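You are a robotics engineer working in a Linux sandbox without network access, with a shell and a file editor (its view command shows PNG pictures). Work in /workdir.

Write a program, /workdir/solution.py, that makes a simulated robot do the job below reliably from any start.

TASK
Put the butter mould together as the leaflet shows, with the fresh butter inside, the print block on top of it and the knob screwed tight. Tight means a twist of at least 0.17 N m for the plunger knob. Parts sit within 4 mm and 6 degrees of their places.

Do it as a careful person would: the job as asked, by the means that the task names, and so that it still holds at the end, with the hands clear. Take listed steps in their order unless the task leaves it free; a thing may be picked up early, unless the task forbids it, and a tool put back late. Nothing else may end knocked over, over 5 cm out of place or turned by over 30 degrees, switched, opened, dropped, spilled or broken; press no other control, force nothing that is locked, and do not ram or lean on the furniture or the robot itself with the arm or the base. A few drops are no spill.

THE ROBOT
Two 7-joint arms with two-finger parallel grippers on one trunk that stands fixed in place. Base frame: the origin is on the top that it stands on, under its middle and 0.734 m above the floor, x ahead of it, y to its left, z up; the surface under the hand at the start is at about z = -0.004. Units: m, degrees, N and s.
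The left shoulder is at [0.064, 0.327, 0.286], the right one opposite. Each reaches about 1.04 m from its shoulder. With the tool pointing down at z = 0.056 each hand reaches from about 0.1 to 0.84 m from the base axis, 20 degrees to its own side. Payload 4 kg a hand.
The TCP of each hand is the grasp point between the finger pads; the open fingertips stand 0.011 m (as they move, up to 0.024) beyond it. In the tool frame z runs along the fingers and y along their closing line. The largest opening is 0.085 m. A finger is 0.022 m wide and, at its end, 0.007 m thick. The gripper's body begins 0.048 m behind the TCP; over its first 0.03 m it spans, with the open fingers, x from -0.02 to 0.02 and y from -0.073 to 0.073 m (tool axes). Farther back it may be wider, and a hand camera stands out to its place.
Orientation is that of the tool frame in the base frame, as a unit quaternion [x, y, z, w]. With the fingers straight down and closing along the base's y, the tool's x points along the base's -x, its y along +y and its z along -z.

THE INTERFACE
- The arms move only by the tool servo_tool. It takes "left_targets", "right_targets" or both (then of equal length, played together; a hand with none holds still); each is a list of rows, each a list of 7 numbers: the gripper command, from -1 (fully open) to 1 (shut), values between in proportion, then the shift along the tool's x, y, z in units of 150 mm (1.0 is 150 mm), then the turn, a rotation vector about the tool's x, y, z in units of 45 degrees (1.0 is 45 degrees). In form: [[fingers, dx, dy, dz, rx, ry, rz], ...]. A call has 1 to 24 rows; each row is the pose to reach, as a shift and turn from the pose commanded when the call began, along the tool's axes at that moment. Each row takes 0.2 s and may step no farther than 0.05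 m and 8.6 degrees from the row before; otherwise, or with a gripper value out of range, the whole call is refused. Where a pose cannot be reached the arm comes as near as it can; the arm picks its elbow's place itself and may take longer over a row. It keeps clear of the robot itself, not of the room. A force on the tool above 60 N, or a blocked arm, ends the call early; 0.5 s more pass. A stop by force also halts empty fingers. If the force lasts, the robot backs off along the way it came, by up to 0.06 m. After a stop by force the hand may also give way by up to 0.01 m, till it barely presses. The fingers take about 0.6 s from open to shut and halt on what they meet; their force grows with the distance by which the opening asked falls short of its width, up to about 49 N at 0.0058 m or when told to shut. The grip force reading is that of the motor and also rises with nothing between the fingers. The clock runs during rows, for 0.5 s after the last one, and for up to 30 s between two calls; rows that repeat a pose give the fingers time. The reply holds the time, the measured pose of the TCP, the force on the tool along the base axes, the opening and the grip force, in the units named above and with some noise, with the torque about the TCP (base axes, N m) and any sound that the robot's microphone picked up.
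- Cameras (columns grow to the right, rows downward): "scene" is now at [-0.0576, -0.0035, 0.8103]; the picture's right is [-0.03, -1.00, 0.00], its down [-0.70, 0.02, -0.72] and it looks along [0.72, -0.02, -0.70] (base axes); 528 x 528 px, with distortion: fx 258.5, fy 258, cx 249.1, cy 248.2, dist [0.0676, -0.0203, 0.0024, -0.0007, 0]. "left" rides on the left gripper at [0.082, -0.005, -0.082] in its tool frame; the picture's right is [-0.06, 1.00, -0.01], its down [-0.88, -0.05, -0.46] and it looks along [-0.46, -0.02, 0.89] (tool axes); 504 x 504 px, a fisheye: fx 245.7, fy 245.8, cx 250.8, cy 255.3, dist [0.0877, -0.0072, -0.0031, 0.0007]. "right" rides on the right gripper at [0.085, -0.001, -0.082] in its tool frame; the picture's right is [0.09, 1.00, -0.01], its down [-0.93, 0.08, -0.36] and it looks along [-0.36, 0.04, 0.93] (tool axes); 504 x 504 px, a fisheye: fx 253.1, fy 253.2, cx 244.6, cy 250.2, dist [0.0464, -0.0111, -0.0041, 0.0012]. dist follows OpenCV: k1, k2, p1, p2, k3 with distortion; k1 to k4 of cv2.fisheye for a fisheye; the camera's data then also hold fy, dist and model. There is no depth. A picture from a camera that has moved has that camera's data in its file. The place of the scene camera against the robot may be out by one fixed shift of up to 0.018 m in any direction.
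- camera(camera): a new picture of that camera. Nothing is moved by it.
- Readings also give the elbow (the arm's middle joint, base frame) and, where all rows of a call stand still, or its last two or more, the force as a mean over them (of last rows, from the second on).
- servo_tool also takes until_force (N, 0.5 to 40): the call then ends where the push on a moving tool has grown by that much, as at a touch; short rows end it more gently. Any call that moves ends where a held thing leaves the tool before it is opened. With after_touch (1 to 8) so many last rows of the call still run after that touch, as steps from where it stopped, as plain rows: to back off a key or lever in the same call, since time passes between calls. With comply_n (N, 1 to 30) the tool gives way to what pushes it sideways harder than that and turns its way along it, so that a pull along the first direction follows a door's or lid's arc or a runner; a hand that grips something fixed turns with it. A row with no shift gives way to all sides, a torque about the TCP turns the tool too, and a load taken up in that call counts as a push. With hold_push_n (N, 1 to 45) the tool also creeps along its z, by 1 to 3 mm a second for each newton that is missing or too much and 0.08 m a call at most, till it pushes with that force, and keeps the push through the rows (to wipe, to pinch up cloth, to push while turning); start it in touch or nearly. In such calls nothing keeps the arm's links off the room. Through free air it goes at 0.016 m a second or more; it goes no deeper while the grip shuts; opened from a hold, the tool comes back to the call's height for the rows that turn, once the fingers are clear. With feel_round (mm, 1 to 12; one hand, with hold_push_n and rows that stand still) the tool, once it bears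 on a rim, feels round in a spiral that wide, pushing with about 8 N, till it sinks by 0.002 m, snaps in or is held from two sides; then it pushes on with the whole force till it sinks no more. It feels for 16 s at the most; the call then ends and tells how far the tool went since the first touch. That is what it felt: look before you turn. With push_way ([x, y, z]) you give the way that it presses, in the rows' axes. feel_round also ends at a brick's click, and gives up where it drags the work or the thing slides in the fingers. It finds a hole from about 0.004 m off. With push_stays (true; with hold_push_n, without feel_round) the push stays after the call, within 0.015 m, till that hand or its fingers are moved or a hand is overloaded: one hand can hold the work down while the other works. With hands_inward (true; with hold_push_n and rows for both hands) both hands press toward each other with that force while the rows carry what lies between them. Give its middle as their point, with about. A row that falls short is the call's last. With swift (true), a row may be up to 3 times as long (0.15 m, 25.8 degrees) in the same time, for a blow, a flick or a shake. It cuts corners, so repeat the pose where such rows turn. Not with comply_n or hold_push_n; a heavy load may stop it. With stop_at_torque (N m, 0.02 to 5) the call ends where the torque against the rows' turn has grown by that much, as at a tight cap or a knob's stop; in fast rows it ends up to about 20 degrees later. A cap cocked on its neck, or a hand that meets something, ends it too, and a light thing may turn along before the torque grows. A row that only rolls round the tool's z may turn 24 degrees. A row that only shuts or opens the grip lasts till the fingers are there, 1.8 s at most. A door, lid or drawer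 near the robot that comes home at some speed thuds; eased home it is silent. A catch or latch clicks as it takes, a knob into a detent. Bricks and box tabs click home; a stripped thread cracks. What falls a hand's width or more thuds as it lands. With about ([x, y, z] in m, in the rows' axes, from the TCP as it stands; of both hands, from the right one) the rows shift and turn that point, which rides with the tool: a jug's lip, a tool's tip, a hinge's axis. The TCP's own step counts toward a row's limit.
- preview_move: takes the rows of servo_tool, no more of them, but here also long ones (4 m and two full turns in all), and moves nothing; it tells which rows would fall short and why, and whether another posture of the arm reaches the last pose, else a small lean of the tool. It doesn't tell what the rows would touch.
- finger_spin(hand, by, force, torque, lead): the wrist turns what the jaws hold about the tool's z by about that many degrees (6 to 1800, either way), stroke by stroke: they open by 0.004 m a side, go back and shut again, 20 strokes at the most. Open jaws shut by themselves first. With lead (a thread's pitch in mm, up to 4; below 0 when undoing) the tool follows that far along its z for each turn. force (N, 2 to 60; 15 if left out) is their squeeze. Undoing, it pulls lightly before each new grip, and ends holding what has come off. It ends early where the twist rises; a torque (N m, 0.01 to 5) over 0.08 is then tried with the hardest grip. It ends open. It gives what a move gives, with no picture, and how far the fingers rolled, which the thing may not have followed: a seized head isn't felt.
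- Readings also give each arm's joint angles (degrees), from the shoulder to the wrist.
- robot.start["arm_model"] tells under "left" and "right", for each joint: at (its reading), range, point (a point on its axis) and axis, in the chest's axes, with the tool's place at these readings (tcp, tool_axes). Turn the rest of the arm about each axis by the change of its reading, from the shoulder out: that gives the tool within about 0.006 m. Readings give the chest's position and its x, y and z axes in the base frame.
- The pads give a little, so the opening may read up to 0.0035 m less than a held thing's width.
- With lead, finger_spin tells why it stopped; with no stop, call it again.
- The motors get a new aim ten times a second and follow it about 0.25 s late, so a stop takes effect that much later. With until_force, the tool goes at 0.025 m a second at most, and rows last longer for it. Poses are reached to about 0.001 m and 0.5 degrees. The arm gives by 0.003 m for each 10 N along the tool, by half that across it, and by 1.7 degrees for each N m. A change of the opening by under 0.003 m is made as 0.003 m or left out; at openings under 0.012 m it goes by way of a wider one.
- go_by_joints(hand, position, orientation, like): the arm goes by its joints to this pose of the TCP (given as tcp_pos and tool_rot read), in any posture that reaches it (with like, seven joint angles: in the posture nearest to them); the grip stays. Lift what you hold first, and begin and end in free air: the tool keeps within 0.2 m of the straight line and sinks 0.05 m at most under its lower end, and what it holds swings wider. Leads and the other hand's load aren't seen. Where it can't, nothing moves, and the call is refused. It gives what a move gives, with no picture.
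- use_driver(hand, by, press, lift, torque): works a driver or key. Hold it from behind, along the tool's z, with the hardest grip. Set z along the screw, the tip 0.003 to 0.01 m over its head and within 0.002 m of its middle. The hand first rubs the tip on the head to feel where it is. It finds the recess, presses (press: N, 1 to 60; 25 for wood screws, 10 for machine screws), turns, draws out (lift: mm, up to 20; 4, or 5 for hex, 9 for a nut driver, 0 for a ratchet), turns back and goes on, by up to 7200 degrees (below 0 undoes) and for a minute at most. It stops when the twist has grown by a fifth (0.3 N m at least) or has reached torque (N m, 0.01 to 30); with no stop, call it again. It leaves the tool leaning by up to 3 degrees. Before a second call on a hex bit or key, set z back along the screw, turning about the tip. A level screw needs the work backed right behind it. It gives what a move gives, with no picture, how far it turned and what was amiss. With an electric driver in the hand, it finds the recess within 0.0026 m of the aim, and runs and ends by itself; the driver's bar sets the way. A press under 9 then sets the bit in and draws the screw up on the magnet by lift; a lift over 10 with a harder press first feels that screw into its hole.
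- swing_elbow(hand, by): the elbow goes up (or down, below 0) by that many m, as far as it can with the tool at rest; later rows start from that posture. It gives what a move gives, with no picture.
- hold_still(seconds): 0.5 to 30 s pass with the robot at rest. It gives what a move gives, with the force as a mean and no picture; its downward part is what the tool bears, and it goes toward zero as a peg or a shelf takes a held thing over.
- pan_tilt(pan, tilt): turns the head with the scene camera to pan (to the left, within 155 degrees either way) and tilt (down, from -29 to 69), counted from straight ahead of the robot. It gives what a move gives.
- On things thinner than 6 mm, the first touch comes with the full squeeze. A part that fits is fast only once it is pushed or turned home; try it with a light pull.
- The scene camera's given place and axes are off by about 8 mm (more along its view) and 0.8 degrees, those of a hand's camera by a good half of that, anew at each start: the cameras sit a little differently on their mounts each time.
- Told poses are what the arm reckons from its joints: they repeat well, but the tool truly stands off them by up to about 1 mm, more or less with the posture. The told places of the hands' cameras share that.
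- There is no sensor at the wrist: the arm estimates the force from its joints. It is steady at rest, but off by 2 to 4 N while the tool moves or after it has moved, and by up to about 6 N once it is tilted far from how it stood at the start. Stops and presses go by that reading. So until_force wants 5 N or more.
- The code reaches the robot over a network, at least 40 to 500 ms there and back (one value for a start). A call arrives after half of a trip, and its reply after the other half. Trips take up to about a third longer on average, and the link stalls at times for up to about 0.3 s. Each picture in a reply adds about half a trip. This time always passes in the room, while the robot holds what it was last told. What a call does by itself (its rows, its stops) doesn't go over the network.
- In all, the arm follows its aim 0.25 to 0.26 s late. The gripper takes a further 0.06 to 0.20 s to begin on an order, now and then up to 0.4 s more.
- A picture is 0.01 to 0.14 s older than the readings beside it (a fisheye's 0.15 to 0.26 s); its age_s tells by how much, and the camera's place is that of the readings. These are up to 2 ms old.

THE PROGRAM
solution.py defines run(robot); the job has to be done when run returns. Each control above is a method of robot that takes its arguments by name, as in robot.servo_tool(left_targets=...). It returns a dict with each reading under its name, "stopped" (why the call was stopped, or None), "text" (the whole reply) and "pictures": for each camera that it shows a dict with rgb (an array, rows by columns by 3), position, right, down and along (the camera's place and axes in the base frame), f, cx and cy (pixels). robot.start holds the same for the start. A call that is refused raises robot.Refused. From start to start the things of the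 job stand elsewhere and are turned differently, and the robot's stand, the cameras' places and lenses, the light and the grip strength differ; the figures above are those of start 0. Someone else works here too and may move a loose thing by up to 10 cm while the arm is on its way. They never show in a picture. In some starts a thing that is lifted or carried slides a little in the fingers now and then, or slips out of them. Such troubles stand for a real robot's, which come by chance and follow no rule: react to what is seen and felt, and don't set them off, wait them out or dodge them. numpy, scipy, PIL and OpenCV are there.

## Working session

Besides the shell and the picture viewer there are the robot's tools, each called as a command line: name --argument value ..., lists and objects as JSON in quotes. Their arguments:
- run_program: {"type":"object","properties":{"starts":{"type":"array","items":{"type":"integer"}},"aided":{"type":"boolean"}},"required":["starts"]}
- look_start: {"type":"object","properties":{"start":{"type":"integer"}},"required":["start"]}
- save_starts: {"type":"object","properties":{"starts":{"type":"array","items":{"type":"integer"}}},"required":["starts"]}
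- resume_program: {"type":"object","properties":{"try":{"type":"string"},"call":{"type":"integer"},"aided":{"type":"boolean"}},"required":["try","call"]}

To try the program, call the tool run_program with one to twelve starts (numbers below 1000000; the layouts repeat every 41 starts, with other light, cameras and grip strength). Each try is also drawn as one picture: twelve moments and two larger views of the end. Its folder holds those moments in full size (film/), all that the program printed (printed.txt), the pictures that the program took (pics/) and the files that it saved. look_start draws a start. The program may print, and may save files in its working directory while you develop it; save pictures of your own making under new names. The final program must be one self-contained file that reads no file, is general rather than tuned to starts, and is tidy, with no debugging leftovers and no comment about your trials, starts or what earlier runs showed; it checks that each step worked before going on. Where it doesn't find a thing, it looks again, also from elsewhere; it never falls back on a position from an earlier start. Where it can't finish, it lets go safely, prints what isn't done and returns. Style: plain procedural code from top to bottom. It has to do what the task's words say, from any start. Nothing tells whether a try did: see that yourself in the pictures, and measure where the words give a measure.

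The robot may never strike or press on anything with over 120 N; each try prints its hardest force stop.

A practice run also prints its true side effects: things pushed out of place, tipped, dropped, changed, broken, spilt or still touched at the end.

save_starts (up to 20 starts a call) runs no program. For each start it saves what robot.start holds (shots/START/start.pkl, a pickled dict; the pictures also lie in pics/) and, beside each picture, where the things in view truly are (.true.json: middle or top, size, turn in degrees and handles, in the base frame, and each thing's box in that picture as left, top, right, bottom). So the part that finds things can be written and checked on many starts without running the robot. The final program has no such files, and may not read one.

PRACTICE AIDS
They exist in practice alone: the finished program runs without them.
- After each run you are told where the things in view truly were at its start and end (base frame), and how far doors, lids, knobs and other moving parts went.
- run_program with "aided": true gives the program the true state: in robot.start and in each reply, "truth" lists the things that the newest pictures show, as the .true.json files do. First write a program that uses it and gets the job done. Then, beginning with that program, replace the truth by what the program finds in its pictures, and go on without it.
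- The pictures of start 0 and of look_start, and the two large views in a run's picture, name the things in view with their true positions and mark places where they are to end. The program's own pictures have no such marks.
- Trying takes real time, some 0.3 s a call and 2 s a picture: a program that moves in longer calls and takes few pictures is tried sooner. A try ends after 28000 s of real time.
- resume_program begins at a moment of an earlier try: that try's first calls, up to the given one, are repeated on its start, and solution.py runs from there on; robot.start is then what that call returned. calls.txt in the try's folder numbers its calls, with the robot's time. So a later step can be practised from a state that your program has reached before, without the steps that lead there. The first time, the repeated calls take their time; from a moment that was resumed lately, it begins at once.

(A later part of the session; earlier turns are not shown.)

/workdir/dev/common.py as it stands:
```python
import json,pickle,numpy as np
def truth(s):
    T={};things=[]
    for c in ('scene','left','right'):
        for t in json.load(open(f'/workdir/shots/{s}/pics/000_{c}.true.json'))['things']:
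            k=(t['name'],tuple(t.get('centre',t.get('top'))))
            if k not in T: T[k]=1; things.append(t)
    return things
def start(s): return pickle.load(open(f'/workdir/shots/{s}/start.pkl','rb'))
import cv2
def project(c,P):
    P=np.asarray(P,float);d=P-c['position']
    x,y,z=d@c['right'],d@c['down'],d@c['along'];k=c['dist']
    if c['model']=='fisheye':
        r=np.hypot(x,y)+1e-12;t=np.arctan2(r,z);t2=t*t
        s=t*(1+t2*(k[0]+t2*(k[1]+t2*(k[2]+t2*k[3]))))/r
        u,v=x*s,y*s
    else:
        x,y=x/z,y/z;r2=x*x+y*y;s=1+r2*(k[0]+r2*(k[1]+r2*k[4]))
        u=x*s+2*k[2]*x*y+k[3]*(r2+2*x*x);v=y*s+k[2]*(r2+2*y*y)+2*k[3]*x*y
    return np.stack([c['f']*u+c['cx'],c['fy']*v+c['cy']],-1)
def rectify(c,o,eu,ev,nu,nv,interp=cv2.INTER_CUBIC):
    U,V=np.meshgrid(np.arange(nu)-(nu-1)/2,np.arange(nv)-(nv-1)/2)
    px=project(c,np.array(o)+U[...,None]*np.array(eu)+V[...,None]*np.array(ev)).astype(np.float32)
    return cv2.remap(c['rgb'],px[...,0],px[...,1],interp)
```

```bash
cd /workdir && cat src/f_job.py; cat dev/wrap.py dev/build.py dev/ed.py
```

```text
# ---------------------------------------------------------------- the mould

# The leaflet's steps: the kind of part, and its x, y, z (mm) and yaw on the base.
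SEATS = [("side", 0, -33, 18, 0), ("side", 0, 33, 18, 180), ("end", -55, 0, 30, 90), ("end", 55, 0, 30, 90),
         ("yoke", -75, 0, 61, 90), ("yoke", 75, 0, 61, 90), ("butter", 0, 0, 30, 0),
         ("print block", 0, 0, 70, 0), ("knob", 0, 0, 98, 0)]
# In mm: how far above its seat a part begins to go in, and how far above it the fingers may let go.
WAY_IN = {"side": 12, "end": 54, "yoke": 23, "butter": 54, "print block": 14, "knob": 12}
LET_GO = {"side": 4, "end": 10, "yoke": 6, "butter": 35, "print block": 6, "knob": 10.5}
THREAD_LENGTH, THREAD_PITCH = 8.5, 1.25
TIGHT = 0.35


def seated(*kinds):
    return [part for part in job.loose if part.seat and (not kinds or part.kind in kinds)]


def open_seats():
    return [seat for seat in SEATS if seat not in [part.seat for part in job.loose]]


def seat_pose(seat):
    """Where a part belongs; the ends and yokes follow the sides, which have some play, and the knob its stud."""
    kind, x, y, z, yaw = seat
    if kind == "knob" and seated("print block"):
        return seated("print block")[0].pose @ shift(z=size("print block")[2])
    frame, skew = job.base.pose, 0
    if kind in ("end", "yoke") and len(seated("side")) == 2:
        far, near = (moved(inv(frame) @ side.pose, size("side")[2] * Z)
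                     for side in sorted(seated("side"), key=lambda side: side.seat))
        frame, skew = frame @ shift(*(far + near)[:2] / 2), heading(near - far) - 90
    return frame @ shift(*scaled(kind, (x, y, z))) @ turn(Z, yaw + skew)


def nearest_turn(part, seat):
    """Of the poses in which a part fits its seat, the one turned least from its own."""
    place = seat_pose(seat)
    yaw = heading((inv(place) @ part.pose)[:, 0])
    return place @ turn(Z, {"side": 0, "knob": yaw}.get(part.kind, 180 * round(yaw / 180)))


def sits(part, seat):
    """Whether a part is in its seat; the knob may still stand up on the thread."""
    place = new_part(part.kind, nearest_turn(part, seat))
    off = middle(part) - middle(place)
    dbg("sits", seat, mm(off), delta(place.pose, part.pose))  #DBG
    if part.kind == "knob":
        return norm(off[:2]) < 0.004 and -0.003 < off[2] < 0.012 and angle_between(place.pose, part.pose) < 12
    return norm(off) < 0.003 and angle_between(place.pose, part.pose) < 4.5


def track_mould(views):
    """Measures the base anew, also if it was moved, and then the parts in it that guide others."""
    before, belief = job.base.pose, spread((3, 3, 0.05), (0.01, 0.01, 2))
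    if not track(views, job.base, belief, 0.6):
        steps = np.arange(-0.12, 0.121, 0.005)
        grid = [before @ shift(x, y) for x, y in product(steps, steps)]
        guesses = [best_pose(views, job.base, [pose @ turn(Z, yaw) for pose in grid]) for yaw in range(-45, 46, 3)]
        if not track(views, job.base, belief, 0.4, guesses):
            raise RuntimeError("the mould is not where it was")
    for part in seated():
        part.pose = job.base.pose @ inv(before) @ part.pose
    guides = seated("side", "print block")
    fit(views, [job.base, *guides], [belief] + [spread((0.5, 0.5, 0.01), (0.05, 0.05, 0.3))] * len(guides), (2, 2))
    dbg("guides", [delta(nearest_turn(p, p.seat), p.pose) for p in guides])  #DBG


# ---------------------------------------------------------------- choosing a grip

# In mm: the blocks of a part that the jaws may take, and how far the fingertips go over them.
CORES = {
    "side": [[-90, 90, -5.5, 5.5, 0, 66]],
    "end": [[-31, 31, -4.5, 4.5, 0, 54]],
    "yoke": [[-52.8, 52.8, -7, 7, 15, 30]],
    "butter": [[-48, 48, -25.5, 25.5, 0, 40]],
    "print block": [[-49.4, 49.4, -26.5, 26.5, 0, 28]],
    "knob": [[-17, 17, -17, 17, 17, 37], [-11, 11, -11, 11, -5, 17]],
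}
GRIP_DEPTH = {"side": 24, "end": 22, "yoke": 10.5, "butter": 15, "print block": 12.5, "knob": 23}


def grip_frames(kind):
    """Turns of a part's frame that put y along a line to close the jaws on, and z toward the hand."""
    lines = [turn(Z, yaw) for yaw in range(0, 180, 15)] if kind == "knob" else [np.eye(4), turn(Z, 90), turn(X, 90)]
    return [line @ turn(Y, face) @ turn(Z, flip) for line in lines for face in (0, 90, 180, 270) for flip in (0, 180)]


def grips(kind):
    """The ways to hold a part, each with the tool's pose in the part's frame.

    For more reach the hand may come at a yoke askew; the jaws then tip it into line.
    """
    for core, frame in product(scaled(kind, CORES[kind]).reshape(-1, 3, 2), grip_frames(kind)):
        length, width, height = norm(frame[:3, :3].T * np.ptp(core, axis=1), axis=1)
        if width > 0.07:
            continue
        can_place = frame[2, 2] > 0.9 and abs(width - size(kind)[1]) < 0.001
        offsets = (0,) if kind == "knob" else (0, 0.1, -0.1, 0.2, -0.2, 0.3, -0.3)
        leans = [(tilt, 0) for tilt in range(-48, 49, 12)] + [(0, 8), (0, -8), (0, 15), (0, -15)] * (kind == "yoke")
        for offset, share, (tilt, askew) in product(offsets, (1, 0.7), leans):
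            depth = share * min(scaled(kind, GRIP_DEPTH[kind]), height - 0.002)
            corner = 0.008 * np.cos(np.radians(tilt)) + 0.011 * abs(np.sin(np.radians(tilt)))
            pads = shift(*core.mean(1)) @ frame @ shift(offset * length, 0, height / 2 - depth + corner)
            pose, approach = (pads @ turn(Y, 180 + tilt) @ turn(X, roll) @ shift(z=0.008 - finger_reach(width))
                              for roll in (0, askew))
            cost = abs(offset) * (25 if kind == "butter" else 10) + 6 * (1 - share) + abs(tilt) / 20 + abs(askew) / 6
            yield SimpleNamespace(pose=pose, approach=approach, width=width, can_place=can_place, cost=cost)


def reach_cost(hand, pose):
    """How awkward it is for a hand to come down to a pose from the carrying height; infinite if it can't."""
    angles = posture(hand, pose, backed(pose, 0.04), above(hand, pose)) if lean(-pose[:3, 2]) < 55 else None
    if angles is None:
        return np.inf
    across = max(0, -pose[1, 3] * np.sign(SHOULDER[hand][1]))
    return lean(-pose[:3, 2]) / 20 + abs(angles[2]) / 30 + (angles[6] / 200) ** 2 + 4 * across


def ways_to_take(parts, choice, toward):
    """The ways to pick up one of the parts with one of the grips, easiest first."""
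    ways = []
    for grip, part, hand in product(choice, parts, HANDS):
        cost = grip.cost + reach_cost(hand, part.pose @ grip.approach) + 2 * norm(middle(part) - toward)
        if cost < np.inf:
            ways += [SimpleNamespace(cost=cost + extra, part=part, hand=hand, grip=grip, gape=grip.width + play)
                     for extra, play in ((0, min(0.024, WIDE_OPEN - grip.width)), (0.8, 0.008))]
    for way in sorted(ways, key=lambda way: way.cost):
        part, shut = way.part, hand_boxes(way.grip.width + 0.002)
        pose = part.pose @ way.grip.approach
        if (is_clear(part.pose @ way.grip.pose, shut, [part], 0) and is_clear(pose, shut, others(part), 0.001)
                and all(is_clear(backed(pose, up), hand_boxes(way.gape), others(part), 0.0015) for up in (0, 0.03))):
            yield way


def pose_at_seat(hand, part, grip_pose, width, seat):
    """The easiest pose of the tool with a part, held that way, in its seat. None if the hand doesn't fit there."""
    yaws = range(0, 360, {"side": 360, "knob": 30}.get(part.kind, 180))
    homes = sorted((seat_pose(seat) @ turn(Z, yaw) @ grip_pose for yaw in yaws), key=lambda home: reach_cost(hand, home))
    for home in homes:
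        highest = shift(z=scaled(part.kind, LET_GO[part.kind])) @ home
        if reach_cost(hand, home) < np.inf and can_open(highest, width, part):
            return home
    return None


def can_open(pose, width, part):
    return all(is_clear(pose, hand_boxes(width + play), others(part), 0.0005) for play in (0, 0.008))


# ---------------------------------------------------------------- taking and placing

def close_on(hand, part, grip):
    """Shuts the jaws on a part: hard on wood, and on the butter with a few newtons only."""
    set_fingers(hand, grip.width + 0.004)
    squeeze = 0.0025 if part.kind == "butter" else grip.width
    for _ in range(3):
        set_fingers(hand, grip.width - squeeze)
        force = job.reply[f"{hand}_finger_force"]
        dbg("grip", part.kind, mm(grip.width), mm(opening(hand)), force)  #DBG
        if force > 2.6:
            break
        set_fingers(hand, grip.width + 0.003)
        squeeze += (3.8 - force) / 2500
    if not (force > 2.6 and -0.0055 < opening(hand) - grip.width < 0.003):
        raise RuntimeError(f"the fingers missed the {part.kind}")
    off = inv(part.pose @ grip.approach) @ tool(hand)
    part.pose = tool(hand) @ inv(grip.pose @ twist([off[0, 3], 0, off[2, 3], 0, rotation_vector(off)[1], 0]))
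    job.held = SimpleNamespace(hand=hand, part=part, width=grip.width)


def let_go(hand):
    """Opens the jaws a little, draws the hand up clear of what they held, and opens them wide."""
    job.held = None
    set_fingers(hand, min(opening(hand) + 0.009, WIDE_OPEN))
    if tool(hand)[2, 3] < CARRY_HEIGHT - 0.01:
        move(hand, backed(job.aimed[hand], 0.04), 0.01)
    set_fingers(hand, WIDE_OPEN)


def track_held(views):
    """Measures how the held part lies between the pads, where it may have slid and turned."""
    hand, part = job.held.hand, job.held.part
    pads = tool(hand) @ shift(z=finger_reach(job.held.width) - 0.008)
    for step, least in ((1, 0.6), (2, 0.4)):
        slides = step * np.arange(-0.012, 0.0121, 0.002)
        turns = [turn(Y, pitch) @ inv(pads) @ part.pose for pitch in step * np.arange(-20, 21, 2.5)]
        guesses = [pads @ shift(x, 0, z) @ turned for x, z, turned in product(slides, slides, turns)]
        if track(views, part, spread((2, 0.4, 2), (0.1, 3, 0.2), pads), least, guesses):
            return
    raise RuntimeError(f"the {part.kind} is not in the fingers as it was")


def pick(way):
    hand, part, grip = way.hand, way.part, way.grip
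    dbg("pick", part.kind, hand, "cost %.2f" % way.cost, mm(middle(part)), delta(np.eye(4), grip.approach), way.gape)  #DBG
    job.doubted = [part]
    travel(hand, above(hand, part.pose @ grip.approach), part.pose @ grip.approach)
    for height in (0.04, 0.03):
        if not track(look(hand), part, RESTING, 0.5):
            raise RuntimeError(f"the {part.kind} is not where it was")
        job.asked[hand] = WIDE_OPEN if height > 0.03 else way.gape
        move(hand, backed(part.pose @ grip.approach, height))
    if not move(hand, part.pose @ grip.approach, 0.004, until_force=8):
        raise RuntimeError(f"the fingers met something on their way to the {part.kind}")
    close_on(hand, part, grip)
    move(hand, shift(z=0.02) @ job.aimed[hand], 0.007)
    rise(hand)


def aim(seat):
    """Looks at the held part and the mould with both hands; gives the tool's pose with that part in its seat."""
    views = look(*HANDS)
    track_mould(views)
    track_held(views)
    return nearest_turn(job.held.part, seat) @ inv(job.held.part.pose) @ tool(job.held.hand)


def lower_in(seat, nudge):
    """Lowers the held part into its seat as far as the fingers fit. False if it meets something before that."""
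    hand, part, width = job.held.hand, job.held.part, job.held.width
    home = shift(*job.base.pose[:3, :2] @ nudge / 1000) @ aim(seat)
    way_in, highest = scaled(part.kind, (WAY_IN[part.kind], LET_GO[part.kind]))
    stop = scaled("knob", THREAD_LENGTH - 0.5) if part.kind == "knob" else -0.0005
    while not can_open(shift(z=stop) @ home, width, part):
        stop += 0.0005
        if stop > highest:
            raise RuntimeError(f"the {part.kind} has slid so that the fingers are in the way")
    move(hand, shift(z=way_in + 0.003) @ home, 0.004)
    move(hand, shift(z=stop) @ home, 0.002, until_force=8)
    short = part.pose[2, 3] - seat_pose(seat)[2, 3]
    dbg("lowered", part.kind, "stop", mm(stop), "short", mm(short), delta(nearest_turn(part, seat), part.pose))  #DBG
    if short < min(stop + 0.003, highest + 0.0007):
        return True
    move(hand, shift(z=way_in + 0.008) @ home, 0.008)
    return False


def place(seat):
    hand, part = job.held.hand, job.held.part
    home = pose_at_seat(hand, part, inv(part.pose) @ tool(hand), job.held.width, seat)
    if home is None:
        raise RuntimeError(f"the {part.kind} can't be put in as it is held")
    travel(hand, above(hand, home, max(CARRY_HEIGHT, tool(hand)[2, 3])), home)
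    watch(OTHER[hand], seat_pose(seat)[:3, 3], [home])
    move(hand, shift(z=scaled(part.kind, WAY_IN[part.kind] + 8)) @ aim(seat), 0.02)
    nudges = (0, 0), (0, 0), (0.7, 0), (-0.7, 0), (0, 0.8), (0, -0.8), (1.4, 0), (-1.4, 0)
    if not any(lower_in(seat, nudge) for nudge in nudges):
        raise RuntimeError(f"the {part.kind} doesn't go in")
    let_go(hand)
    part.pose = shift(z=scaled("knob", THREAD_LENGTH) * (part.kind == "knob")) @ nearest_turn(part, seat)
    views = look(*HANDS)
    track_mould(views)
    if not (track(views, part, spread(1, 1), 0.5) and sits(part, seat)):
        raise RuntimeError(f"the {part.kind} doesn't seem to sit in its place")
    part.seat, job.doubted = seat, []
    rise(hand)


def set_down():
    """Sets the held part down on a free spot of the board, on the face that is turned away from the hand."""
    hand, part, width = job.held.hand, job.held.part, job.held.width
    grip = inv(part.pose) @ tool(hand)
    rest = inv(min(grip_frames(part.kind), key=lambda frame: frame[:, 2] @ grip[:, 2]))
    corners = moved(rest, np.array(list(product((-0.5, 0.5), (-0.5, 0.5), (0, 1)))) * size(part.kind))
    rest = shift(*-corners.mean(0)[:2], -corners[:, 2].min()) @ rest
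    spots = [job.board.pose @ shift(x, y) @ turn(Z, yaw) @ rest for x, y, yaw in
             product(np.arange(-0.33, 0.34, 0.03), np.arange(-0.11, 0.12, 0.0275), range(0, 360, 90))]
    spots = [(reach_cost(hand, spot @ grip) + 5 * abs(norm(spot[:2, 3] - SHOULDER[hand][:2]) - 0.5), spot)
             for spot in spots if (np.abs(moved(inv(job.board.pose) @ spot, solid(part.kind).transpose(0, 2, 1)))[..., :2]
                                   < size("board")[:2] / 2).all()]
    for margin, (cost, spot) in product((0.03, 0.015), sorted(spots, key=lambda entry: entry[0])):
        if (cost < np.inf and is_clear(shift(z=margin + 0.002) @ spot, solid(part.kind) + np.array(
                [[-margin, margin], [-margin, margin], [-margin, 0]]), others(part), 0) and can_open(spot @ grip, width, part)):
            park(OTHER[hand])
            rise(hand)
            travel(hand, above(hand, spot @ grip, max(CARRY_HEIGHT, tool(hand)[2, 3])), spot @ grip)
            move(hand, shift(z=0.03) @ spot @ grip, 0.02)
            move(hand, spot @ grip, 0.002, until_force=7)
            break
    else:
        raise RuntimeError(f"there is no room to put the {part.kind} down")
    let_go(hand)
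    rise(hand)


def fill(seat):
    kind, point = seat[0], seat_pose(seat)[:3, 3]
    parts = [part for part in job.loose if part.kind == kind and not part.seat]
    if all(part.pose is None for part in parts):
        seek(parts[0])
    parts = [part for part in parts if part.pose is not None]
    for way in ways_to_take(parts, [grip for grip in grips(kind) if grip.can_place], point):
        home = pose_at_seat(way.hand, way.part, way.grip.pose, way.grip.width, seat)
        if home is not None:
            watch(OTHER[way.hand], point, [way.part.pose @ way.grip.approach, home])
            pick(way)
            place(seat)
            return
    raise RuntimeError(f"no hand can take a {kind}")


def tighten():
    """Screws the knob down in half turns, centred on the stud anew for each, until it takes the twist."""
    knob, stud = seated("knob")[0], seat_pose(SEATS[-1])
    hand = min(HANDS, key=lambda hand: norm((tool(hand) - stud)[:, 3]))
    width, pitch = size("knob")[1], scaled("knob", THREAD_PITCH)
    centred = shift(*stud[:3, 3] + (scaled("knob", 17) + finger_reach(width)) * Z)
    starts = [centred @ turn(Z, yaw) @ turn(Y, 180) for yaw in range(0, 360, 10)]
    start = min((pose for pose in starts if reach_cost(hand, pose) < np.inf),
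                key=lambda pose: abs(posture(hand, pose)[6] * JOINT_SIGNS[hand][6] + 85))
    job.doubted = [knob]
    watch(OTHER[hand], stud[:3, 3], [start])
    travel(hand, above(hand, start), start)
    height = knob.pose[2, 3] - stud[2, 3]
    for _ in range(22):
        job.asked[hand] = width + 0.014
        move(hand, shift(z=max(height, 0)) @ start, 0.008)
        if not call("finger_spin", hand=hand, by=170, lead=float(1000 * pitch), torque=TIGHT):
            break
        height -= pitch * 170 / 360
    took_twist = "torque asked for" in str(job.reply["stopped"])
    let_go(hand)
    knob.pose = nearest_turn(knob, SEATS[-1])
    views = look(*HANDS)
    track_mould(views)
    down = track(views, knob, spread(1.5, 0.5), 0.5) and knob.pose[2, 3] - stud[2, 3] < 0.002
    if not (took_twist and down):
        raise RuntimeError("the knob is not tight yet")
    job.tight, job.doubted = True, []


# ---------------------------------------------------------------- the job

def stand_clear():
    """Puts down what is still held and lifts both hands clear of the work."""
    if job.held:
        job.doubted = [job.held.part]
        set_down()
    for hand in HANDS:
        if job.asked[hand] < WIDE_OPEN:
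            let_go(hand)
        rise(hand)


def settle_doubts():
    """Looks for the parts whose place is in doubt, and notes whether they sit in a seat."""
    while job.doubted:
        part = job.doubted.pop()
        part.seat = None
        seek(part)
        part.seat = next((seat for seat in open_seats() if seat[0] == part.kind and sits(part, seat)), None)


def run(robot):
    job.robot, job.reply, job.asked = robot, robot.start, dict.fromkeys(HANDS, WIDE_OPEN)
    job.aimed = {hand: tool(hand) for hand in HANDS}
    job.held, job.doubted, job.tight = None, [], False
    job.scale, job.mount = 0.97, dict.fromkeys((*HANDS, "scene"), np.eye(4))
    job.board, job.leaflet, job.base = new_part("board"), new_part("leaflet"), new_part("base")
    job.loose = [new_part(seat[0]) for seat in SEATS]
    job.parts = [job.board, job.leaflet, job.base, *job.loose]
    survey()
    for _ in range(4):
        try:
            stand_clear()
            settle_doubts()
            while open_seats():
                fill(open_seats()[0])
            tighten()
            break
        except RuntimeError as trouble:
            dbg("TROUBLE", trouble)  #DBG
            print(trouble)
    stand_clear()
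    for hand in HANDS:
        park(hand)
    print("done" if job.tight else f"not done: {open_seats()}")


# ================= development wrapper =================
import pickle as _pickle, copy as _copy, time as _time, traceback as _tb
_LOG, _TXT = [], []
def mm(x): return np.round(np.asarray(x) * 1000, 1).tolist()
def delta(a, b):
    d = inv(a) @ b
    return "d%s r%s" % (mm(d[:3, 3]), np.round(np.degrees(rotation_vector(d)), 1).tolist())
def dbg(*a): _TXT.append("    " + " ".join(("%.4g" % x if isinstance(x, float) else str(x)) for x in a).replace("np.float64", "").replace("np.float32", ""))
def _state(): return _copy.deepcopy({k: v for k, v in vars(job).items() if k not in ("robot", "reply", "views")})
class _Proxy:
    def __init__(s, r): s.r, s.start, s.Refused = r, {k: v for k, v in r.start.items() if k != "truth"}, r.Refused
    def __getattr__(s, name):
        def f(**kw):
            n = len(_LOG) + 1
            try: r = getattr(s.r, name)(**kw)
            except s.Refused as e:
                _LOG.append(dict(name=name, kw=kw, refused=str(e))); _TXT.append(f"{n} {name} REFUSED {e}"); raise
            e = dict(name=name, kw=kw, reply={k: v for k, v in r.items() if k != "pictures"}, state=_state() if name == "camera" else None)
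            e["pictures"] = {c: {k: v for k, v in p.items() if k != "rgb"} for c, p in (r.get("pictures") or {}).items()}
            _LOG.append(e)
            h = kw.get("hand") or ("left" if "left_targets" in kw else "right" if "right_targets" in kw else None)
            if h:
                known = ("clock", "left_", "right_", "chest", "head", "left joints allow", "right joints allow")
                extra = [l for l in r["text"].split("\n") if not l.startswith(known)]
                opts = {k: v for k, v in kw.items() if k not in ("hand", "position", "orientation", "like", h + "_targets")}
                _TXT.append(f"{n} t{r['clock']} {name[:5]} {h[0]} {opts or ''} p{mm(r[h + '_tcp_pos'])} F{r[h + '_wrist_force']} w{mm(r[h + '_gripper_width'])} g{r[h + '_finger_force']}" + (f" q{np.round(r[h + '_joint angles']).astype(int).tolist()}" if name != "servo_tool" else "") + (f" {extra}" if extra else ""))
            elif name != "hold_still": _TXT.append(f"{n} {name} {list(kw.values())}")
            return {k: v for k, v in r.items() if k != "truth"}
        return f
_run = run
def run(robot):
    t0 = _time.process_time()
    try: _run(_Proxy(robot))
    except Exception:
        _TXT.append(_tb.format_exc()); print(_tb.format_exc().strip().split("\n")[-1][:200])
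    print("cpu %.0f calls %d" % (_time.process_time() - t0, len(_LOG)))
    open("log.txt", "w").write("\n".join(_TXT) + "\n")
    _pickle.dump(dict(log=_LOG, start={k: v for k, v in robot.start.items()}, end=_state()), open("log.pkl", "wb"))
"build.py [final]: concatenates src/*.py into solution.py (with the logging wrapper unless final)"
import sys,glob
text=''.join(open(f).read() for f in sorted(glob.glob('/workdir/src/*.py')))
if 'final' in sys.argv: text=''.join(l for l in text.splitlines(True) if '#DBG' not in l)
else: text+=open('/workdir/dev/wrap.py').read()
compile(text,'solution.py','exec');open('/workdir/solution.py','w').write(text);print(len(text.splitlines()),'lines')
def sub(p,a,b):
    p='/workdir/src/'+p;t=open(p).read();assert t.count(a)==1,(p,a,t.count(a));open(p,'w').write(t.replace(a,b))
```

```bash
cd /workdir && python3 dev/build.py && cat dev/off.py
```

```text
1349 lines
"offline harness: exec the src files and load survey logs"
import sys,glob,time; sys.path.insert(0,'/workdir/dev')
from common import truth,start,pickle
for f in sorted(glob.glob('/workdir/src/*.py')): exec(compile(open(f).read(),f,'exec'))
def mm(x): return np.round(np.asarray(x) * 1000, 1).tolist()
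def delta(a, b):
    d = inv(a) @ b
    return "d%s r%s" % (mm(d[:3, 3]), np.round(np.degrees(rotation_vector(d)), 1).tolist())
VERBOSE=[True]
def dbg(*a):
    if VERBOSE[0]: print("    " + " ".join(("%.4g" % x if isinstance(x, float) else str(x)) for x in a).replace("np.float64", "").replace("np.float32", ""))
np.set_printoptions(precision=2,suppress=True,linewidth=170)
KIND={'mould base':'base','long mould side':'side','short mould end':'end','yoke':'yoke','print block':'print block','block of fresh butter':'butter','plunger knob':'knob','black work board':'board'}
def tpose(r,h):
    M=shift(*r[h+'_tcp_pos']);M[:3,:3]=Rotation.from_quat(r[h+'_tool_rot']).as_matrix();return M
def hands_of(r): return [(tpose(r,h),r[h+'_gripper_width']) for h in HANDS]
def true_parts(T):
    out=[]
    for t in T:
        if t['name'] in KIND:
            k=KIND[t['name']];z=t['centre'][2] if k=='board' else t['centre'][2]-t['size'][2]/2
            out.append(new_part(k,shift(*t['centre'][:2],z)@turn(Z,t['yaw']+(90 if k in('end','yoke') else 0))))
    return out
def reset(): job.scale=0.97;job.mount={n:np.eye(4) for n in(*HANDS,'scene')};job.parts=[]
def load(s):
    L=pickle.load(open(glob.glob(f'/workdir/runs/00[56]_start{s}/log.pkl')[0],'rb'));reset()
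    return [make_view(r['cam'],r['pictures'][r['cam']],hands_of(r['read'])) for r in L[:16]]
def overlay(views,parts,z=1.6,nc=2,out='/workdir/view/m.png',crop=None):
    ims=[]
    for v in views:
        im=cv2.resize(v.image.astype(np.uint8),None,fx=z,fy=z,interpolation=cv2.INTER_CUBIC)
        for p in parts:
            for a in project(v,visible_edges(v,p))[:,:2]: cv2.line(im,*[tuple(np.round(((q+.5)*z-.5)*8).astype(int)) for q in a],(255,0,255),1,cv2.LINE_AA,3)
        c=crop or (0,504,0,504);ims.append(im[int(c[2]*z):int(c[3]*z),int(c[0]*z):int(c[1]*z)])
    while len(ims)%nc: ims.append(ims[0]*0)
    M=np.vstack([np.hstack(ims[i:i+nc]) for i in range(0,len(ims),nc)])[:,:,::-1]
    if out: cv2.imwrite(out,M)
    return M
SETS=(0,2,3,4,7,9,17,27,29,34,38)

def true_job(s):
    "job state from the saved truth of a start"
    reset();T=truth(s);job.scale=[t for t in T if t['name']=='mould base'][0]['size'][0]/.22;P=true_parts(T)
    job.base=[p for p in P if p.kind=='base'][0];job.board=new_part('board',job.base.pose@shift(0,-.06*job.scale));job.loose=[p for p in P if p.kind not in('board','base')]
    lf=[t for t in T if 'leaflet' in t['name']]
    job.leaflet=new_part('leaflet',shift(*lf[0]['centre'][:2],lf[0]['foot_top_z'][0]+.004)@turn(Z,lf[0]['yaw']+LEAFTURN)@shift(0,-.097)@turn(X,-29) if lf else None)
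    job.parts=[job.board,job.leaflet,job.base,*job.loose];job.held={}
LEAFTURN=0
def runlog(name):
    d=glob.glob(f'/workdir/runs/{name}')[0];R=pickle.load(open(d+'/log.pkl','rb'));R['dir']=d;return R
def set_state(st):
    import copy
    vars(job).update(copy.deepcopy(st))
def view_at(R,n,state=True):
    "the view taken by call n (1-based); also restores the job's state of that moment"
    e=R['log'][n-1];c=e['kw']['camera'];p=dict(e['pictures'][c])
    k=sum(x['name']=='camera' for x in R['log'][:n-1]);f=[f for f in sorted(glob.glob(R['dir']+'/pics/*.png'),key=lambda f:int(f.split('/')[-1].split('_')[0])) if '/000_' not in f][k];assert c in f
    p['rgb']=cv2.imread(f)[:,:,::-1].copy()
    r=[x['reply'] for x in R['log'][:n] if 'reply' in x and 'clock' in x['reply']][-1]
    if state: set_state(e['state']);job.reply=r
    v=make_view(c,p,hands_of(r));v.n=n;return v
def cams(R): return [i+1 for i,e in enumerate(R['log']) if e['name']=='camera']
def crop(v,parts,z=3,half=(110,110),at=None,draw=True):
    c=project(v,middle(parts[0]) if at is None else at);c=np.clip(c,half,504-np.array(half)).astype(int)
    return overlay([v],parts if draw else [],z,1,None,(c[0]-half[0],c[0]+half[0],c[1]-half[1],c[1]+half[1]))
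def sheet(ims,nc):
    h=min(i.shape[0] for i in ims);w=min(i.shape[1] for i in ims);ims=[i[:h,:w] for i in ims]
    while len(ims)%nc: ims.append(ims[0]*0)
    cv2.imwrite('/workdir/view/m.png',np.vstack([np.hstack(ims[i:i+nc]) for i in range(0,len(ims),nc)]))
```

run_program --starts '[0,2,5,12,4,9,10,29]' --aided true

```text
start 0: the program ran to its end; ended at 914 s after 392 calls; force stops 0; side effects: none; picture: runs/011_start0/film.png
truly, at the start (base frame, m): mould base middle [0.431, 0.012, 0.023], turned 85.0 degrees; long mould side middle [0.367, -0.251, 0.041], turned 85.0 degrees; short mould end middle [0.477, -0.192, 0.035], turned -95.0 degrees; yoke middle [0.574, -0.121, 0.023], turned 168.0 degrees; long mould side middle [0.416, 0.283, 0.041], turned 85.0 degrees; short mould end middle [0.513, 0.204, 0.035], turned -95.0 degrees; yoke middle [0.501, 0.368, 0.023], turned -82.0 degrees; block of fresh butter middle [0.591, -0.24, 0.028], turned 132.0 degrees; print block middle [0.618, 0.076, 0.028], turned 173.0 degrees; plunger knob middle [0.638, 0.212, 0.026], turned -149.0 degrees; black work board middle [0.49, 0.007, 0.008], turned 85.0 degrees; butter mould leaflet middle [0.179, 0.009, 0.129], turned 81.0 degrees
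truly, at the end (base frame, m): mould base middle [0.431, 0.012, 0.023], turned 85.0 degrees; long mould side middle [0.464, 0.009, 0.059], turned 85.0 degrees; short mould end middle [0.425, -0.043, 0.065], turned -96.0 degrees; yoke middle [0.424, -0.062, 0.084], turned 85.0 degrees; long mould side middle [0.398, 0.015, 0.059], turned -96.0 degrees; short mould end middle [0.436, 0.067, 0.065], turned -96.0 degrees; yoke middle [0.438, 0.086, 0.084], turned -96.0 degrees; print block middle [0.431, 0.012, 0.097], turned 85.0 degrees; plunger knob middle [0.431, 0.012, 0.124], turned 85.0 degrees
the knob is not where it was
done
cpu 30 calls 392

start 2: the program ran to its end; ended at 890 s after 434 calls; force stops 0; side effects: none; picture: runs/011_start2/film.png
truly, at the start (base frame, m): mould base middle [0.49, 0.007, 0.019], turned 83.0 degrees; long mould side middle [0.42, -0.25, 0.037], turned 83.0 degrees; short mould end middle [0.53, -0.194, 0.031], turned 83.0 degrees; yoke middle [0.489, -0.268, 0.019], turned -82.0 degrees; long mould side middle [0.483, 0.273, 0.037], turned 83.0 degrees; short mould end middle [0.576, 0.193, 0.031], turned -97.0 degrees; yoke middle [0.549, 0.344, 0.019], turned 4.0 degrees; block of fresh butter middle [0.635, -0.075, 0.024], turned -61.0 degrees; print block middle [0.676, 0.105, 0.024], turned 53.0 degrees; plunger knob middle [0.685, 0.198, 0.022], turned -90.0 degrees; butter mould leaflet middle [0.233, 0.005, 0.125], turned 86.0 degrees; black work board middle [0.548, 0.0, 0.004], turned 83.0 degrees
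truly, at the end (base frame, m): mould base middle [0.49, 0.007, 0.019], turned 83.0 degrees; long mould side middle [0.522, 0.002, 0.054], turned 83.0 degrees; short mould end middle [0.484, -0.047, 0.06], turned 82.0 degrees; yoke middle [0.482, -0.066, 0.08], turned -97.0 degrees; long mould side middle [0.458, 0.011, 0.054], turned -97.0 degrees; short mould end middle [0.497, 0.061, 0.06], turned -98.0 degrees; yoke middle [0.5, 0.079, 0.08], turned 83.0 degrees; print block middle [0.491, 0.006, 0.092], turned 84.0 degrees; plunger knob middle [0.491, 0.006, 0.118], turned -14.0 degrees
the print block is not where it was
the knob doesn't seem to sit in its place
done
cpu 31 calls 434

start 5: the program ran to its end; ended at 648 s after 365 calls; force stops 0; side effects: none; picture: runs/011_start5/film.png
truly, at the start (base frame, m): mould base middle [0.397, 0.038, 0.02], turned 51.0 degrees; long mould side middle [0.197, -0.147, 0.038], turned 51.0 degrees; short mould end middle [0.322, -0.158, 0.032], turned -129.0 degrees; yoke middle [0.322, -0.23, 0.02], turned -84.0 degrees; long mould side middle [0.535, 0.274, 0.038], turned 51.0 degrees; short mould end middle [0.581, 0.147, 0.032], turned -127.0 degrees; yoke middle [0.725, 0.168, 0.02], turned -59.0 degrees; block of fresh butter middle [0.44, -0.251, 0.025], turned 118.0 degrees; print block middle [0.64, -0.014, 0.025], turned -67.0 degrees; plunger knob middle [0.582, -0.078, 0.023], turned 141.0 degrees; black work board middle [0.444, 0.001, 0.005], turned 51.0 degrees; butter mould leaflet middle [0.226, 0.222, 0.125], turned 57.0 degrees
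truly, at the end (base frame, m): mould base middle [0.397, 0.038, 0.02], turned 51.0 degrees; long mould side middle [0.372, 0.059, 0.056], turned -129.0 degrees; short mould end middle [0.363, -0.005, 0.062], turned -129.0 degrees; yoke middle [0.351, -0.02, 0.082], turned -129.0 degrees; long mould side middle [0.423, 0.018, 0.056], turned 51.0 degrees; short mould end middle [0.432, 0.081, 0.062], turned -129.0 degrees; yoke middle [0.445, 0.097, 0.082], turned -128.0 degrees; print block middle [0.397, 0.038, 0.095], turned -129.0 degrees; plunger knob middle [0.475, -0.007, 0.021], turned -178.0 degrees; butter mould leaflet middle [0.226, 0.222, 0.125], turned 57.0 degrees
the butter doesn't seem to sit in its place
the knob doesn't seem to sit in its place
no hand can take a knob
no hand can take a knob
not done: [('knob', 0, 0, 98, 0)]
cpu 31 calls 365

start 12: the program ran to its end; ended at 360 s after 182 calls; force stops 0; side effects: none; picture: runs/011_start12/film.png
truly, at the start (base frame, m): mould base middle [0.478, -0.038, 0.023], turned 94.0 degrees; long mould side middle [0.456, -0.302, 0.041], turned 94.0 degrees; short mould end middle [0.553, -0.228, 0.035], turned 96.0 degrees; yoke middle [0.593, -0.288, 0.023], turned 49.0 degrees; long mould side middle [0.424, 0.22, 0.041], turned 94.0 degrees; short mould end middle [0.529, 0.159, 0.035], turned -86.0 degrees; yoke middle [0.497, 0.306, 0.023], turned 119.0 degrees; block of fresh butter middle [0.63, 0.014, 0.028], turned 91.0 degrees; print block middle [0.679, -0.217, 0.028], turned 96.0 degrees; plunger knob middle [0.592, 0.141, 0.027], turned -2.0 degrees; butter mould leaflet middle [0.231, -0.078, 0.13], turned 98.0 degrees; black work board middle [0.536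, -0.035, 0.009], turned 94.0 degrees
truly, at the end (base frame, m): mould base middle [0.478, -0.038, 0.023], turned 94.0 degrees; long mould side middle [0.447, -0.04, 0.058], turned -87.0 degrees; short mould end middle [0.54, -0.168, 0.013], turned 87.0 degrees; yoke middle [0.593, -0.288, 0.023], turned 49.0 degrees; long mould side middle [0.511, -0.036, 0.058], turned 94.0 degrees; short mould end middle [0.482, -0.091, 0.064], turned -86.0 degrees; yoke middle [0.497, 0.306, 0.023], turned 119.0 degrees; block of fresh butter middle [0.63, 0.014, 0.028], turned 91.0 degrees; print block middle [0.679, -0.217, 0.028], turned 96.0 degrees; plunger knob middle [0.592, 0.141, 0.027], turned -2.0 degrees
the end slipped out of the fingers
no hand can take a end
no hand can take a end
no hand can take a end
not done: [('end', 55, 0, 30, 90), ('yoke', -75, 0, 61, 90), ('yoke', 75, 0, 61, 90), ('butter', 0, 0, 30, 0), ('print block', 0, 0, 70, 0), ('knob', 0, 0, 98, 0)]
cpu 21 calls 182

start 4: the program ran to its end; ended at 889 s after 401 calls; force stops 0; side effects: none; picture: runs/011_start4/film.png
truly, at the start (base frame, m): mould base middle [0.478, 0.053, 0.022], turned 41.0 degrees; long mould side middle [0.255, -0.091, 0.039], turned 41.0 degrees; short mould end middle [0.373, -0.123, 0.033], turned 41.0 degrees; yoke middle [0.281, -0.145, 0.022], turned 164.0 degrees; long mould side middle [0.65, 0.257, 0.039], turned 41.0 degrees; short mould end middle [0.666, 0.135, 0.033], turned -139.0 degrees; yoke middle [0.704, 0.205, 0.022], turned 117.0 degrees; block of fresh butter middle [0.431, -0.19, 0.026], turned 129.0 degrees; print block middle [0.62, -0.002, 0.026], turned -46.0 degrees; plunger knob middle [0.822, 0.039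, 0.013], turned 17.0 degrees; black work board middle [0.516, 0.01, 0.007], turned 41.0 degrees; butter mould leaflet middle [0.277, 0.193, 0.128], turned 42.0 degrees
truly, at the end (base frame, m): mould base middle [0.478, 0.055, 0.022], turned 30.0 degrees; long mould side middle [0.494, 0.027, 0.057], turned 30.0 degrees; short mould end middle [0.431, 0.028, 0.063], turned -151.0 degrees; yoke middle [0.415, 0.019, 0.082], turned -150.0 degrees; long mould side middle [0.462, 0.083, 0.057], turned -150.0 degrees; short mould end middle [0.525, 0.082, 0.063], turned -151.0 degrees; yoke middle [0.542, 0.091, 0.082], turned 30.0 degrees; print block middle [0.477, 0.054, 0.095], turned 30.0 degrees; plunger knob middle [0.477, 0.054, 0.121], turned -29.0 degrees; butter mould leaflet middle [0.277, 0.193, 0.128], turned 42.0 degrees
the butter doesn't seem to sit in its place
done
cpu 32 calls 401

start 9: the program ran to its end; ended at 711 s after 378 calls; force stops 0; side effects: none; picture: runs/011_start9/film.png
truly, at the start (base frame, m): mould base middle [0.422, 0.048, 0.024], turned 42.0 degrees; long mould side middle [0.198, -0.098, 0.042], turned 42.0 degrees; short mould end middle [0.318, -0.129, 0.036], turned 42.0 degrees; yoke middle [0.464, -0.191, 0.024], turned 140.0 degrees; long mould side middle [0.594, 0.253, 0.042], turned 42.0 degrees; short mould end middle [0.612, 0.155, 0.036], turned 51.0 degrees; yoke middle [0.702, 0.138, 0.024], turned -135.0 degrees; block of fresh butter middle [0.587, -0.102, 0.029], turned 49.0 degrees; print block middle [0.572, -0.027, 0.029], turned -141.0 degrees; plunger knob middle [0.706, 0.051, 0.027], turned 170.0 degrees; black work board middle [0.461, 0.004, 0.009], turned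 42.0 degrees; butter mould leaflet middle [0.259, 0.224, 0.13], turned 40.0 degrees
truly, at the end (base frame, m): mould base middle [0.422, 0.048, 0.024], turned 42.0 degrees; long mould side middle [0.443, 0.024, 0.059], turned 42.0 degrees; short mould end middle [0.382, 0.012, 0.065], turned -139.0 degrees; yoke middle [0.367, 0.0, 0.085], turned -139.0 degrees; long mould side middle [0.401, 0.073, 0.059], turned -138.0 degrees; short mould end middle [0.462, 0.084, 0.065], turned 41.0 degrees; yoke middle [0.477, 0.097, 0.085], turned -140.0 degrees; print block middle [0.422, 0.049, 0.097], turned -138.0 degrees; plunger knob middle [0.455, -0.043, 0.025], turned 56.0 degrees; butter mould leaflet middle [0.259, 0.224, 0.13], turned 40.0 degrees
the knob doesn't seem to sit in its place
no hand can take a knob
no hand can take a knob
no hand can take a knob
not done: [('knob', 0, 0, 98, 0)]
cpu 35 calls 378

start 10: the program ran to its end; ended at 869 s after 455 calls; force stops 0; side effects: none; picture: runs/011_start10/film.png
truly, at the start (base frame, m): mould base middle [0.439, 0.022, 0.019], turned 43.0 degrees; long mould side middle [0.226, -0.122, 0.036], turned 43.0 degrees; short mould end middle [0.342, -0.151, 0.03], turned 43.0 degrees; yoke middle [0.488, -0.154, 0.019], turned 118.0 degrees; long mould side middle [0.602, 0.223, 0.036], turned -138.0 degrees; short mould end middle [0.62, 0.105, 0.03], turned -137.0 degrees; yoke middle [0.736, 0.193, 0.019], turned 94.0 degrees; block of fresh butter middle [0.343, -0.305, 0.023], turned -142.0 degrees; print block middle [0.606, -0.034, 0.023], turned 81.0 degrees; plunger knob middle [0.666, 0.053, 0.022], turned 177.0 degrees; butter mould leaflet middle [0.28, 0.224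, 0.126], turned 47.0 degrees; black work board middle [0.478, -0.019, 0.004], turned 43.0 degrees
truly, at the end (base frame, m): mould base middle [0.439, 0.022, 0.019], turned 43.0 degrees; long mould side middle [0.461, 0.0, 0.053], turned 43.0 degrees; short mould end middle [0.401, -0.013, 0.058], turned 43.0 degrees; yoke middle [0.388, -0.025, 0.077], turned 42.0 degrees; long mould side middle [0.419, 0.046, 0.053], turned -137.0 degrees; short mould end middle [0.479, 0.058, 0.058], turned -137.0 degrees; yoke middle [0.492, 0.071, 0.077], turned 42.0 degrees; print block middle [0.439, 0.023, 0.089], turned 43.0 degrees; plunger knob middle [0.569, -0.113, 0.022], turned -87.0 degrees; butter mould leaflet middle [0.28, 0.224, 0.126], turned 47.0 degrees
a side is not to be found
a side is not to be found
the butter doesn't seem to sit in its place
the knob doesn't seem to sit in its place
not done: [('knob', 0, 0, 98, 0)]
cpu 50 calls 455

start 29: the program ran to its end; ended at 718 s after 380 calls; force stops 0; side effects: none; picture: runs/011_start29/film.png
truly, at the start (base frame, m): mould base middle [0.418, 0.052, 0.02], turned 51.0 degrees; long mould side middle [0.219, -0.13, 0.038], turned 51.0 degrees; short mould end middle [0.343, -0.142, 0.032], turned 51.0 degrees; yoke middle [0.304, -0.189, 0.02], turned -94.0 degrees; long mould side middle [0.557, 0.285, 0.038], turned 51.0 degrees; short mould end middle [0.594, 0.166, 0.032], turned -129.0 degrees; yoke middle [0.73, 0.232, 0.02], turned -44.0 degrees; block of fresh butter middle [0.42, -0.219, 0.025], turned 146.0 degrees; print block middle [0.68, 0.043, 0.025], turned -145.0 degrees; plunger knob middle [0.511, 0.308, 0.023], turned -137.0 degrees; butter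 mould leaflet middle [0.234, 0.233, 0.126], turned 48.0 degrees; black work board middle [0.465, 0.015, 0.005], turned 51.0 degrees
truly, at the end (base frame, m): mould base middle [0.418, 0.052, 0.02], turned 51.0 degrees; long mould side middle [0.444, 0.032, 0.056], turned 51.0 degrees; short mould end middle [0.385, 0.01, 0.062], turned 51.0 degrees; yoke middle [0.371, -0.005, 0.082], turned -129.0 degrees; long mould side middle [0.393, 0.073, 0.056], turned -129.0 degrees; short mould end middle [0.453, 0.094, 0.062], turned -129.0 degrees; yoke middle [0.476, 0.2, 0.02], turned -129.0 degrees; block of fresh butter middle [0.42, -0.219, 0.025], turned 146.0 degrees; print block middle [0.68, 0.043, 0.025], turned -145.0 degrees; plunger knob middle [0.511, 0.308, 0.023], turned -137.0 degrees; butter mould leaflet middle [0.234, 0.233, 0.126], turned 48.0 degrees
the yoke has slid so that the fingers are in the way
the yoke has slid so that the fingers are in the way
the yoke has slid so that the fingers are in the way
the yoke has slid so that the fingers are in the way
not done: [('yoke', 75, 0, 61, 90), ('butter', 0, 0, 30, 0), ('print block', 0, 0, 70, 0), ('knob', 0, 0, 98, 0)]
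cpu 29 calls 380
```

```bash
cd /workdir && grep -n "pick knob" runs/011_start5/log.txt; awk '/pick knob/{f=1} f' runs/011_start5/log.txt | grep -v camera | cut -c1-220 | head -50
```

```text
397:    pick knob right cost 0.46 [581.9, -78.0, 23.2] d[-0.0, -0.0, 42.3] r[-68.9, 166.3, 0.0] 0.05798
    pick knob right cost 0.46 [581.9, -78.0, 23.2] d[-0.0, -0.0, 42.3] r[-68.9, 166.3, 0.0] 0.05798
324 t572.1 go_by r  p[582.3, -77.8, 190.1] F[-1.7, -3.2, 1.5] w84.8 g0.1 q[25, 42, -1, 66, 1, 72, -1]
    track knob *0.89 d[0.3, -0.1, -0.0] r[-0.0, 0.0, -0.2] | 0.89 
327 t575.3 servo r  p[581.9, -77.4, 86.9] F[0.4, -2.2, 1.8] w84.8 g0.1
    track knob *0.78 d[-0.1, -0.0, -0.0] r[-0.0, -0.0, 0.8] | 0.78 
330 t578.5 servo r  p[581.7, -77.6, 77.0] F[0.3, -2.6, 2.6] w58.0 g0.1
331 t580.9 servo r {'until_force': 8} p[581.8, -78.2, 46.8] F[-0.3, -2.3, 1.7] w58.0 g0.0
332 t582.0 servo r  p[581.7, -78.1, 46.8] F[-0.2, -2.2, 1.8] w38.0 g0.1
333 t583.2 servo r  p[581.7, -78.1, 46.9] F[-0.3, -2.3, 2.2] w33.6 g58.6
    grip knob 34 33.6 58.6
334 t584.5 servo r  p[581.9, -78.0, 67.1] F[-0.7, -2.9, 0.8] w33.6 g59.3
335 t586.7 servo r  p[581.8, -77.5, 190.8] F[-0.3, -3.0, 0.4] w33.6 g58.4
336 t588.5 go_by r  p[396.6, 38.3, 191.0] F[0.4, -1.4, 0.8] w33.6 g58.9 q[46, 31, -2, 86, 1, 62, -12]
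    track base *0.93 d[-0.1, 0.0, -0.0] r[0.0, 0.0, -0.0] | 0.93 
    guides ['d[-0.7, -0.6, 0.0] r[-0.3, 0.0, -0.3]', 'd[0.4, 0.4, 0.0] r[0.6, -0.0, -0.1]', 'd[0.6, -0.0, 0.1] r[0.1, -0.4, 0.2]']
    track knob *0.73 d[0.5, 0.8, -0.2] r[0.6, -0.6, -0.0] | 0.74  | 0.73 
340 t592.1 servo r  p[396.8, 37.8, 164.5] F[-0.6, -1.4, 1.4] w33.6 g58.7
    track base *0.94 d[-0.1, -0.1, -0.0] r[0.0, 0.0, -0.0] | 0.94 
    guides ['d[-0.7, -0.6, 0.0] r[-0.3, 0.0, -0.3]', 'd[0.4, 0.3, 0.0] r[0.6, -0.0, -0.1]', 'd[0.6, 0.0, 0.1] r[0.1, -0.4, 0.2]']
    track knob *0.71 d[0.0, 0.2, -0.3] r[-0.1, 0.1, -0.0] | 0.69  | 0.71 
344 t595.6 servo r  p[397.0, 38.0, 160.1] F[0.0, -0.2, 1.0] w33.6 g59.0
345 t597.1 servo r {'until_force': 8} p[397.7, 38.9, 155.3] F[-1.2, -1.5, 5.3] w33.6 g58.9
    lowered knob stop 8 short 9.8 d[-0.5, -0.6, 9.8] r[-0.0, -0.0, -0.0]
346 t599.2 servo r  p[397.6, 38.8, 156.0] F[-0.9, -1.3, 1.3] w43.2 g0.0
347 t600.7 servo r  p[397.2, 38.4, 193.5] F[-0.2, -3.0, 0.4] w43.2 g0.1
348 t602.1 servo r  p[397.2, 38.4, 193.5] F[-0.3, -3.0, 0.4] w85.2 g0.0
    track base *0.93 d[0.1, 0.0, -0.0] r[0.0, 0.0, 0.0] | 0.93 
    guides ['d[-0.7, -0.5, 0.0] r[-0.3, 0.0, -0.2]', 'd[0.4, 0.4, 0.0] r[0.6, -0.0, -0.1]', 'd[0.7, -0.0, 0.1] r[0.1, -0.4, 0.2]']
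    track knob *0.08 d[0.8, -0.1, 0.5] r[0.0, 0.3, 0.0] | 0.08 
    TROUBLE the knob doesn't seem to sit in its place
352 t607.7 go_by l  p[419.7, 479.7, 380.0] F[0.2, 0.9, 2.1] w84.8 g0.0 q[-20, 10, 4, 82, -1, 88, 0]
353 t614.6 go_by r  p[398.8, -1.8, 214.6] F[-0.9, -2.2, 2.0] w85.2 g0.0 q[44, 27, 1, 89, 0, 64, -131]
356 t621.7 go_by r  p[437.2, 40.1, 214.9] F[-0.4, -2.1, 1.2] w85.2 g0.0 q[43, 34, -1, 77, 1, 69, -42]
359 t628.5 go_by r  p[395.5, 77.9, 214.3] F[-1.0, -2.9, 1.0] w85.2 g0.1 q[49, 34, -3, 77, 2, 69, 41]
362 t635.7 go_by r  p[357.0, 36.4, 214.9] F[-0.6, -2.2, 1.1] w85.2 g0.1 q[50, 27, -1, 89, 0, 64, 131]
    track knob *0.00 d[0.4, -0.9, 0.8] r[-0.1, -0.1, -0.0] | 0.01 
    identify 0 []
    identify 0 [('knob', (0.5), [475.5, -10.5, 12.8])]
    identify 0.01199 []
    identify 0.01199 [('knob', (0.48), [475.7, -10.9, 11.4])]
    identify 0 []
    identify 0 [('knob', (0.36), [472.4, -9.1, 17.8]), ('knob', (0.36), [472.3, -10.4, 18.2]), ('knob', (0.37), [470.4, -7.9, 24.2]), ('knob', (0.74), [474.8, -8.1, 20.6]), ('knob', (0.39), [476.3, -7.7, 18.0]), ('knob',
    identify 0.01199 []
    identify 0.01199 []
    identify 0 []
    identify 0 []
    identify 0.01199 []
    identify 0.01199 []
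    sits ('knob', 0, 0, 98, 0) [77.5, -46.4, -100.6] d[-56.7, 88.0, -87.6] r[72.6, -0.6, 0.5]
    TROUBLE no hand can take a knob
```

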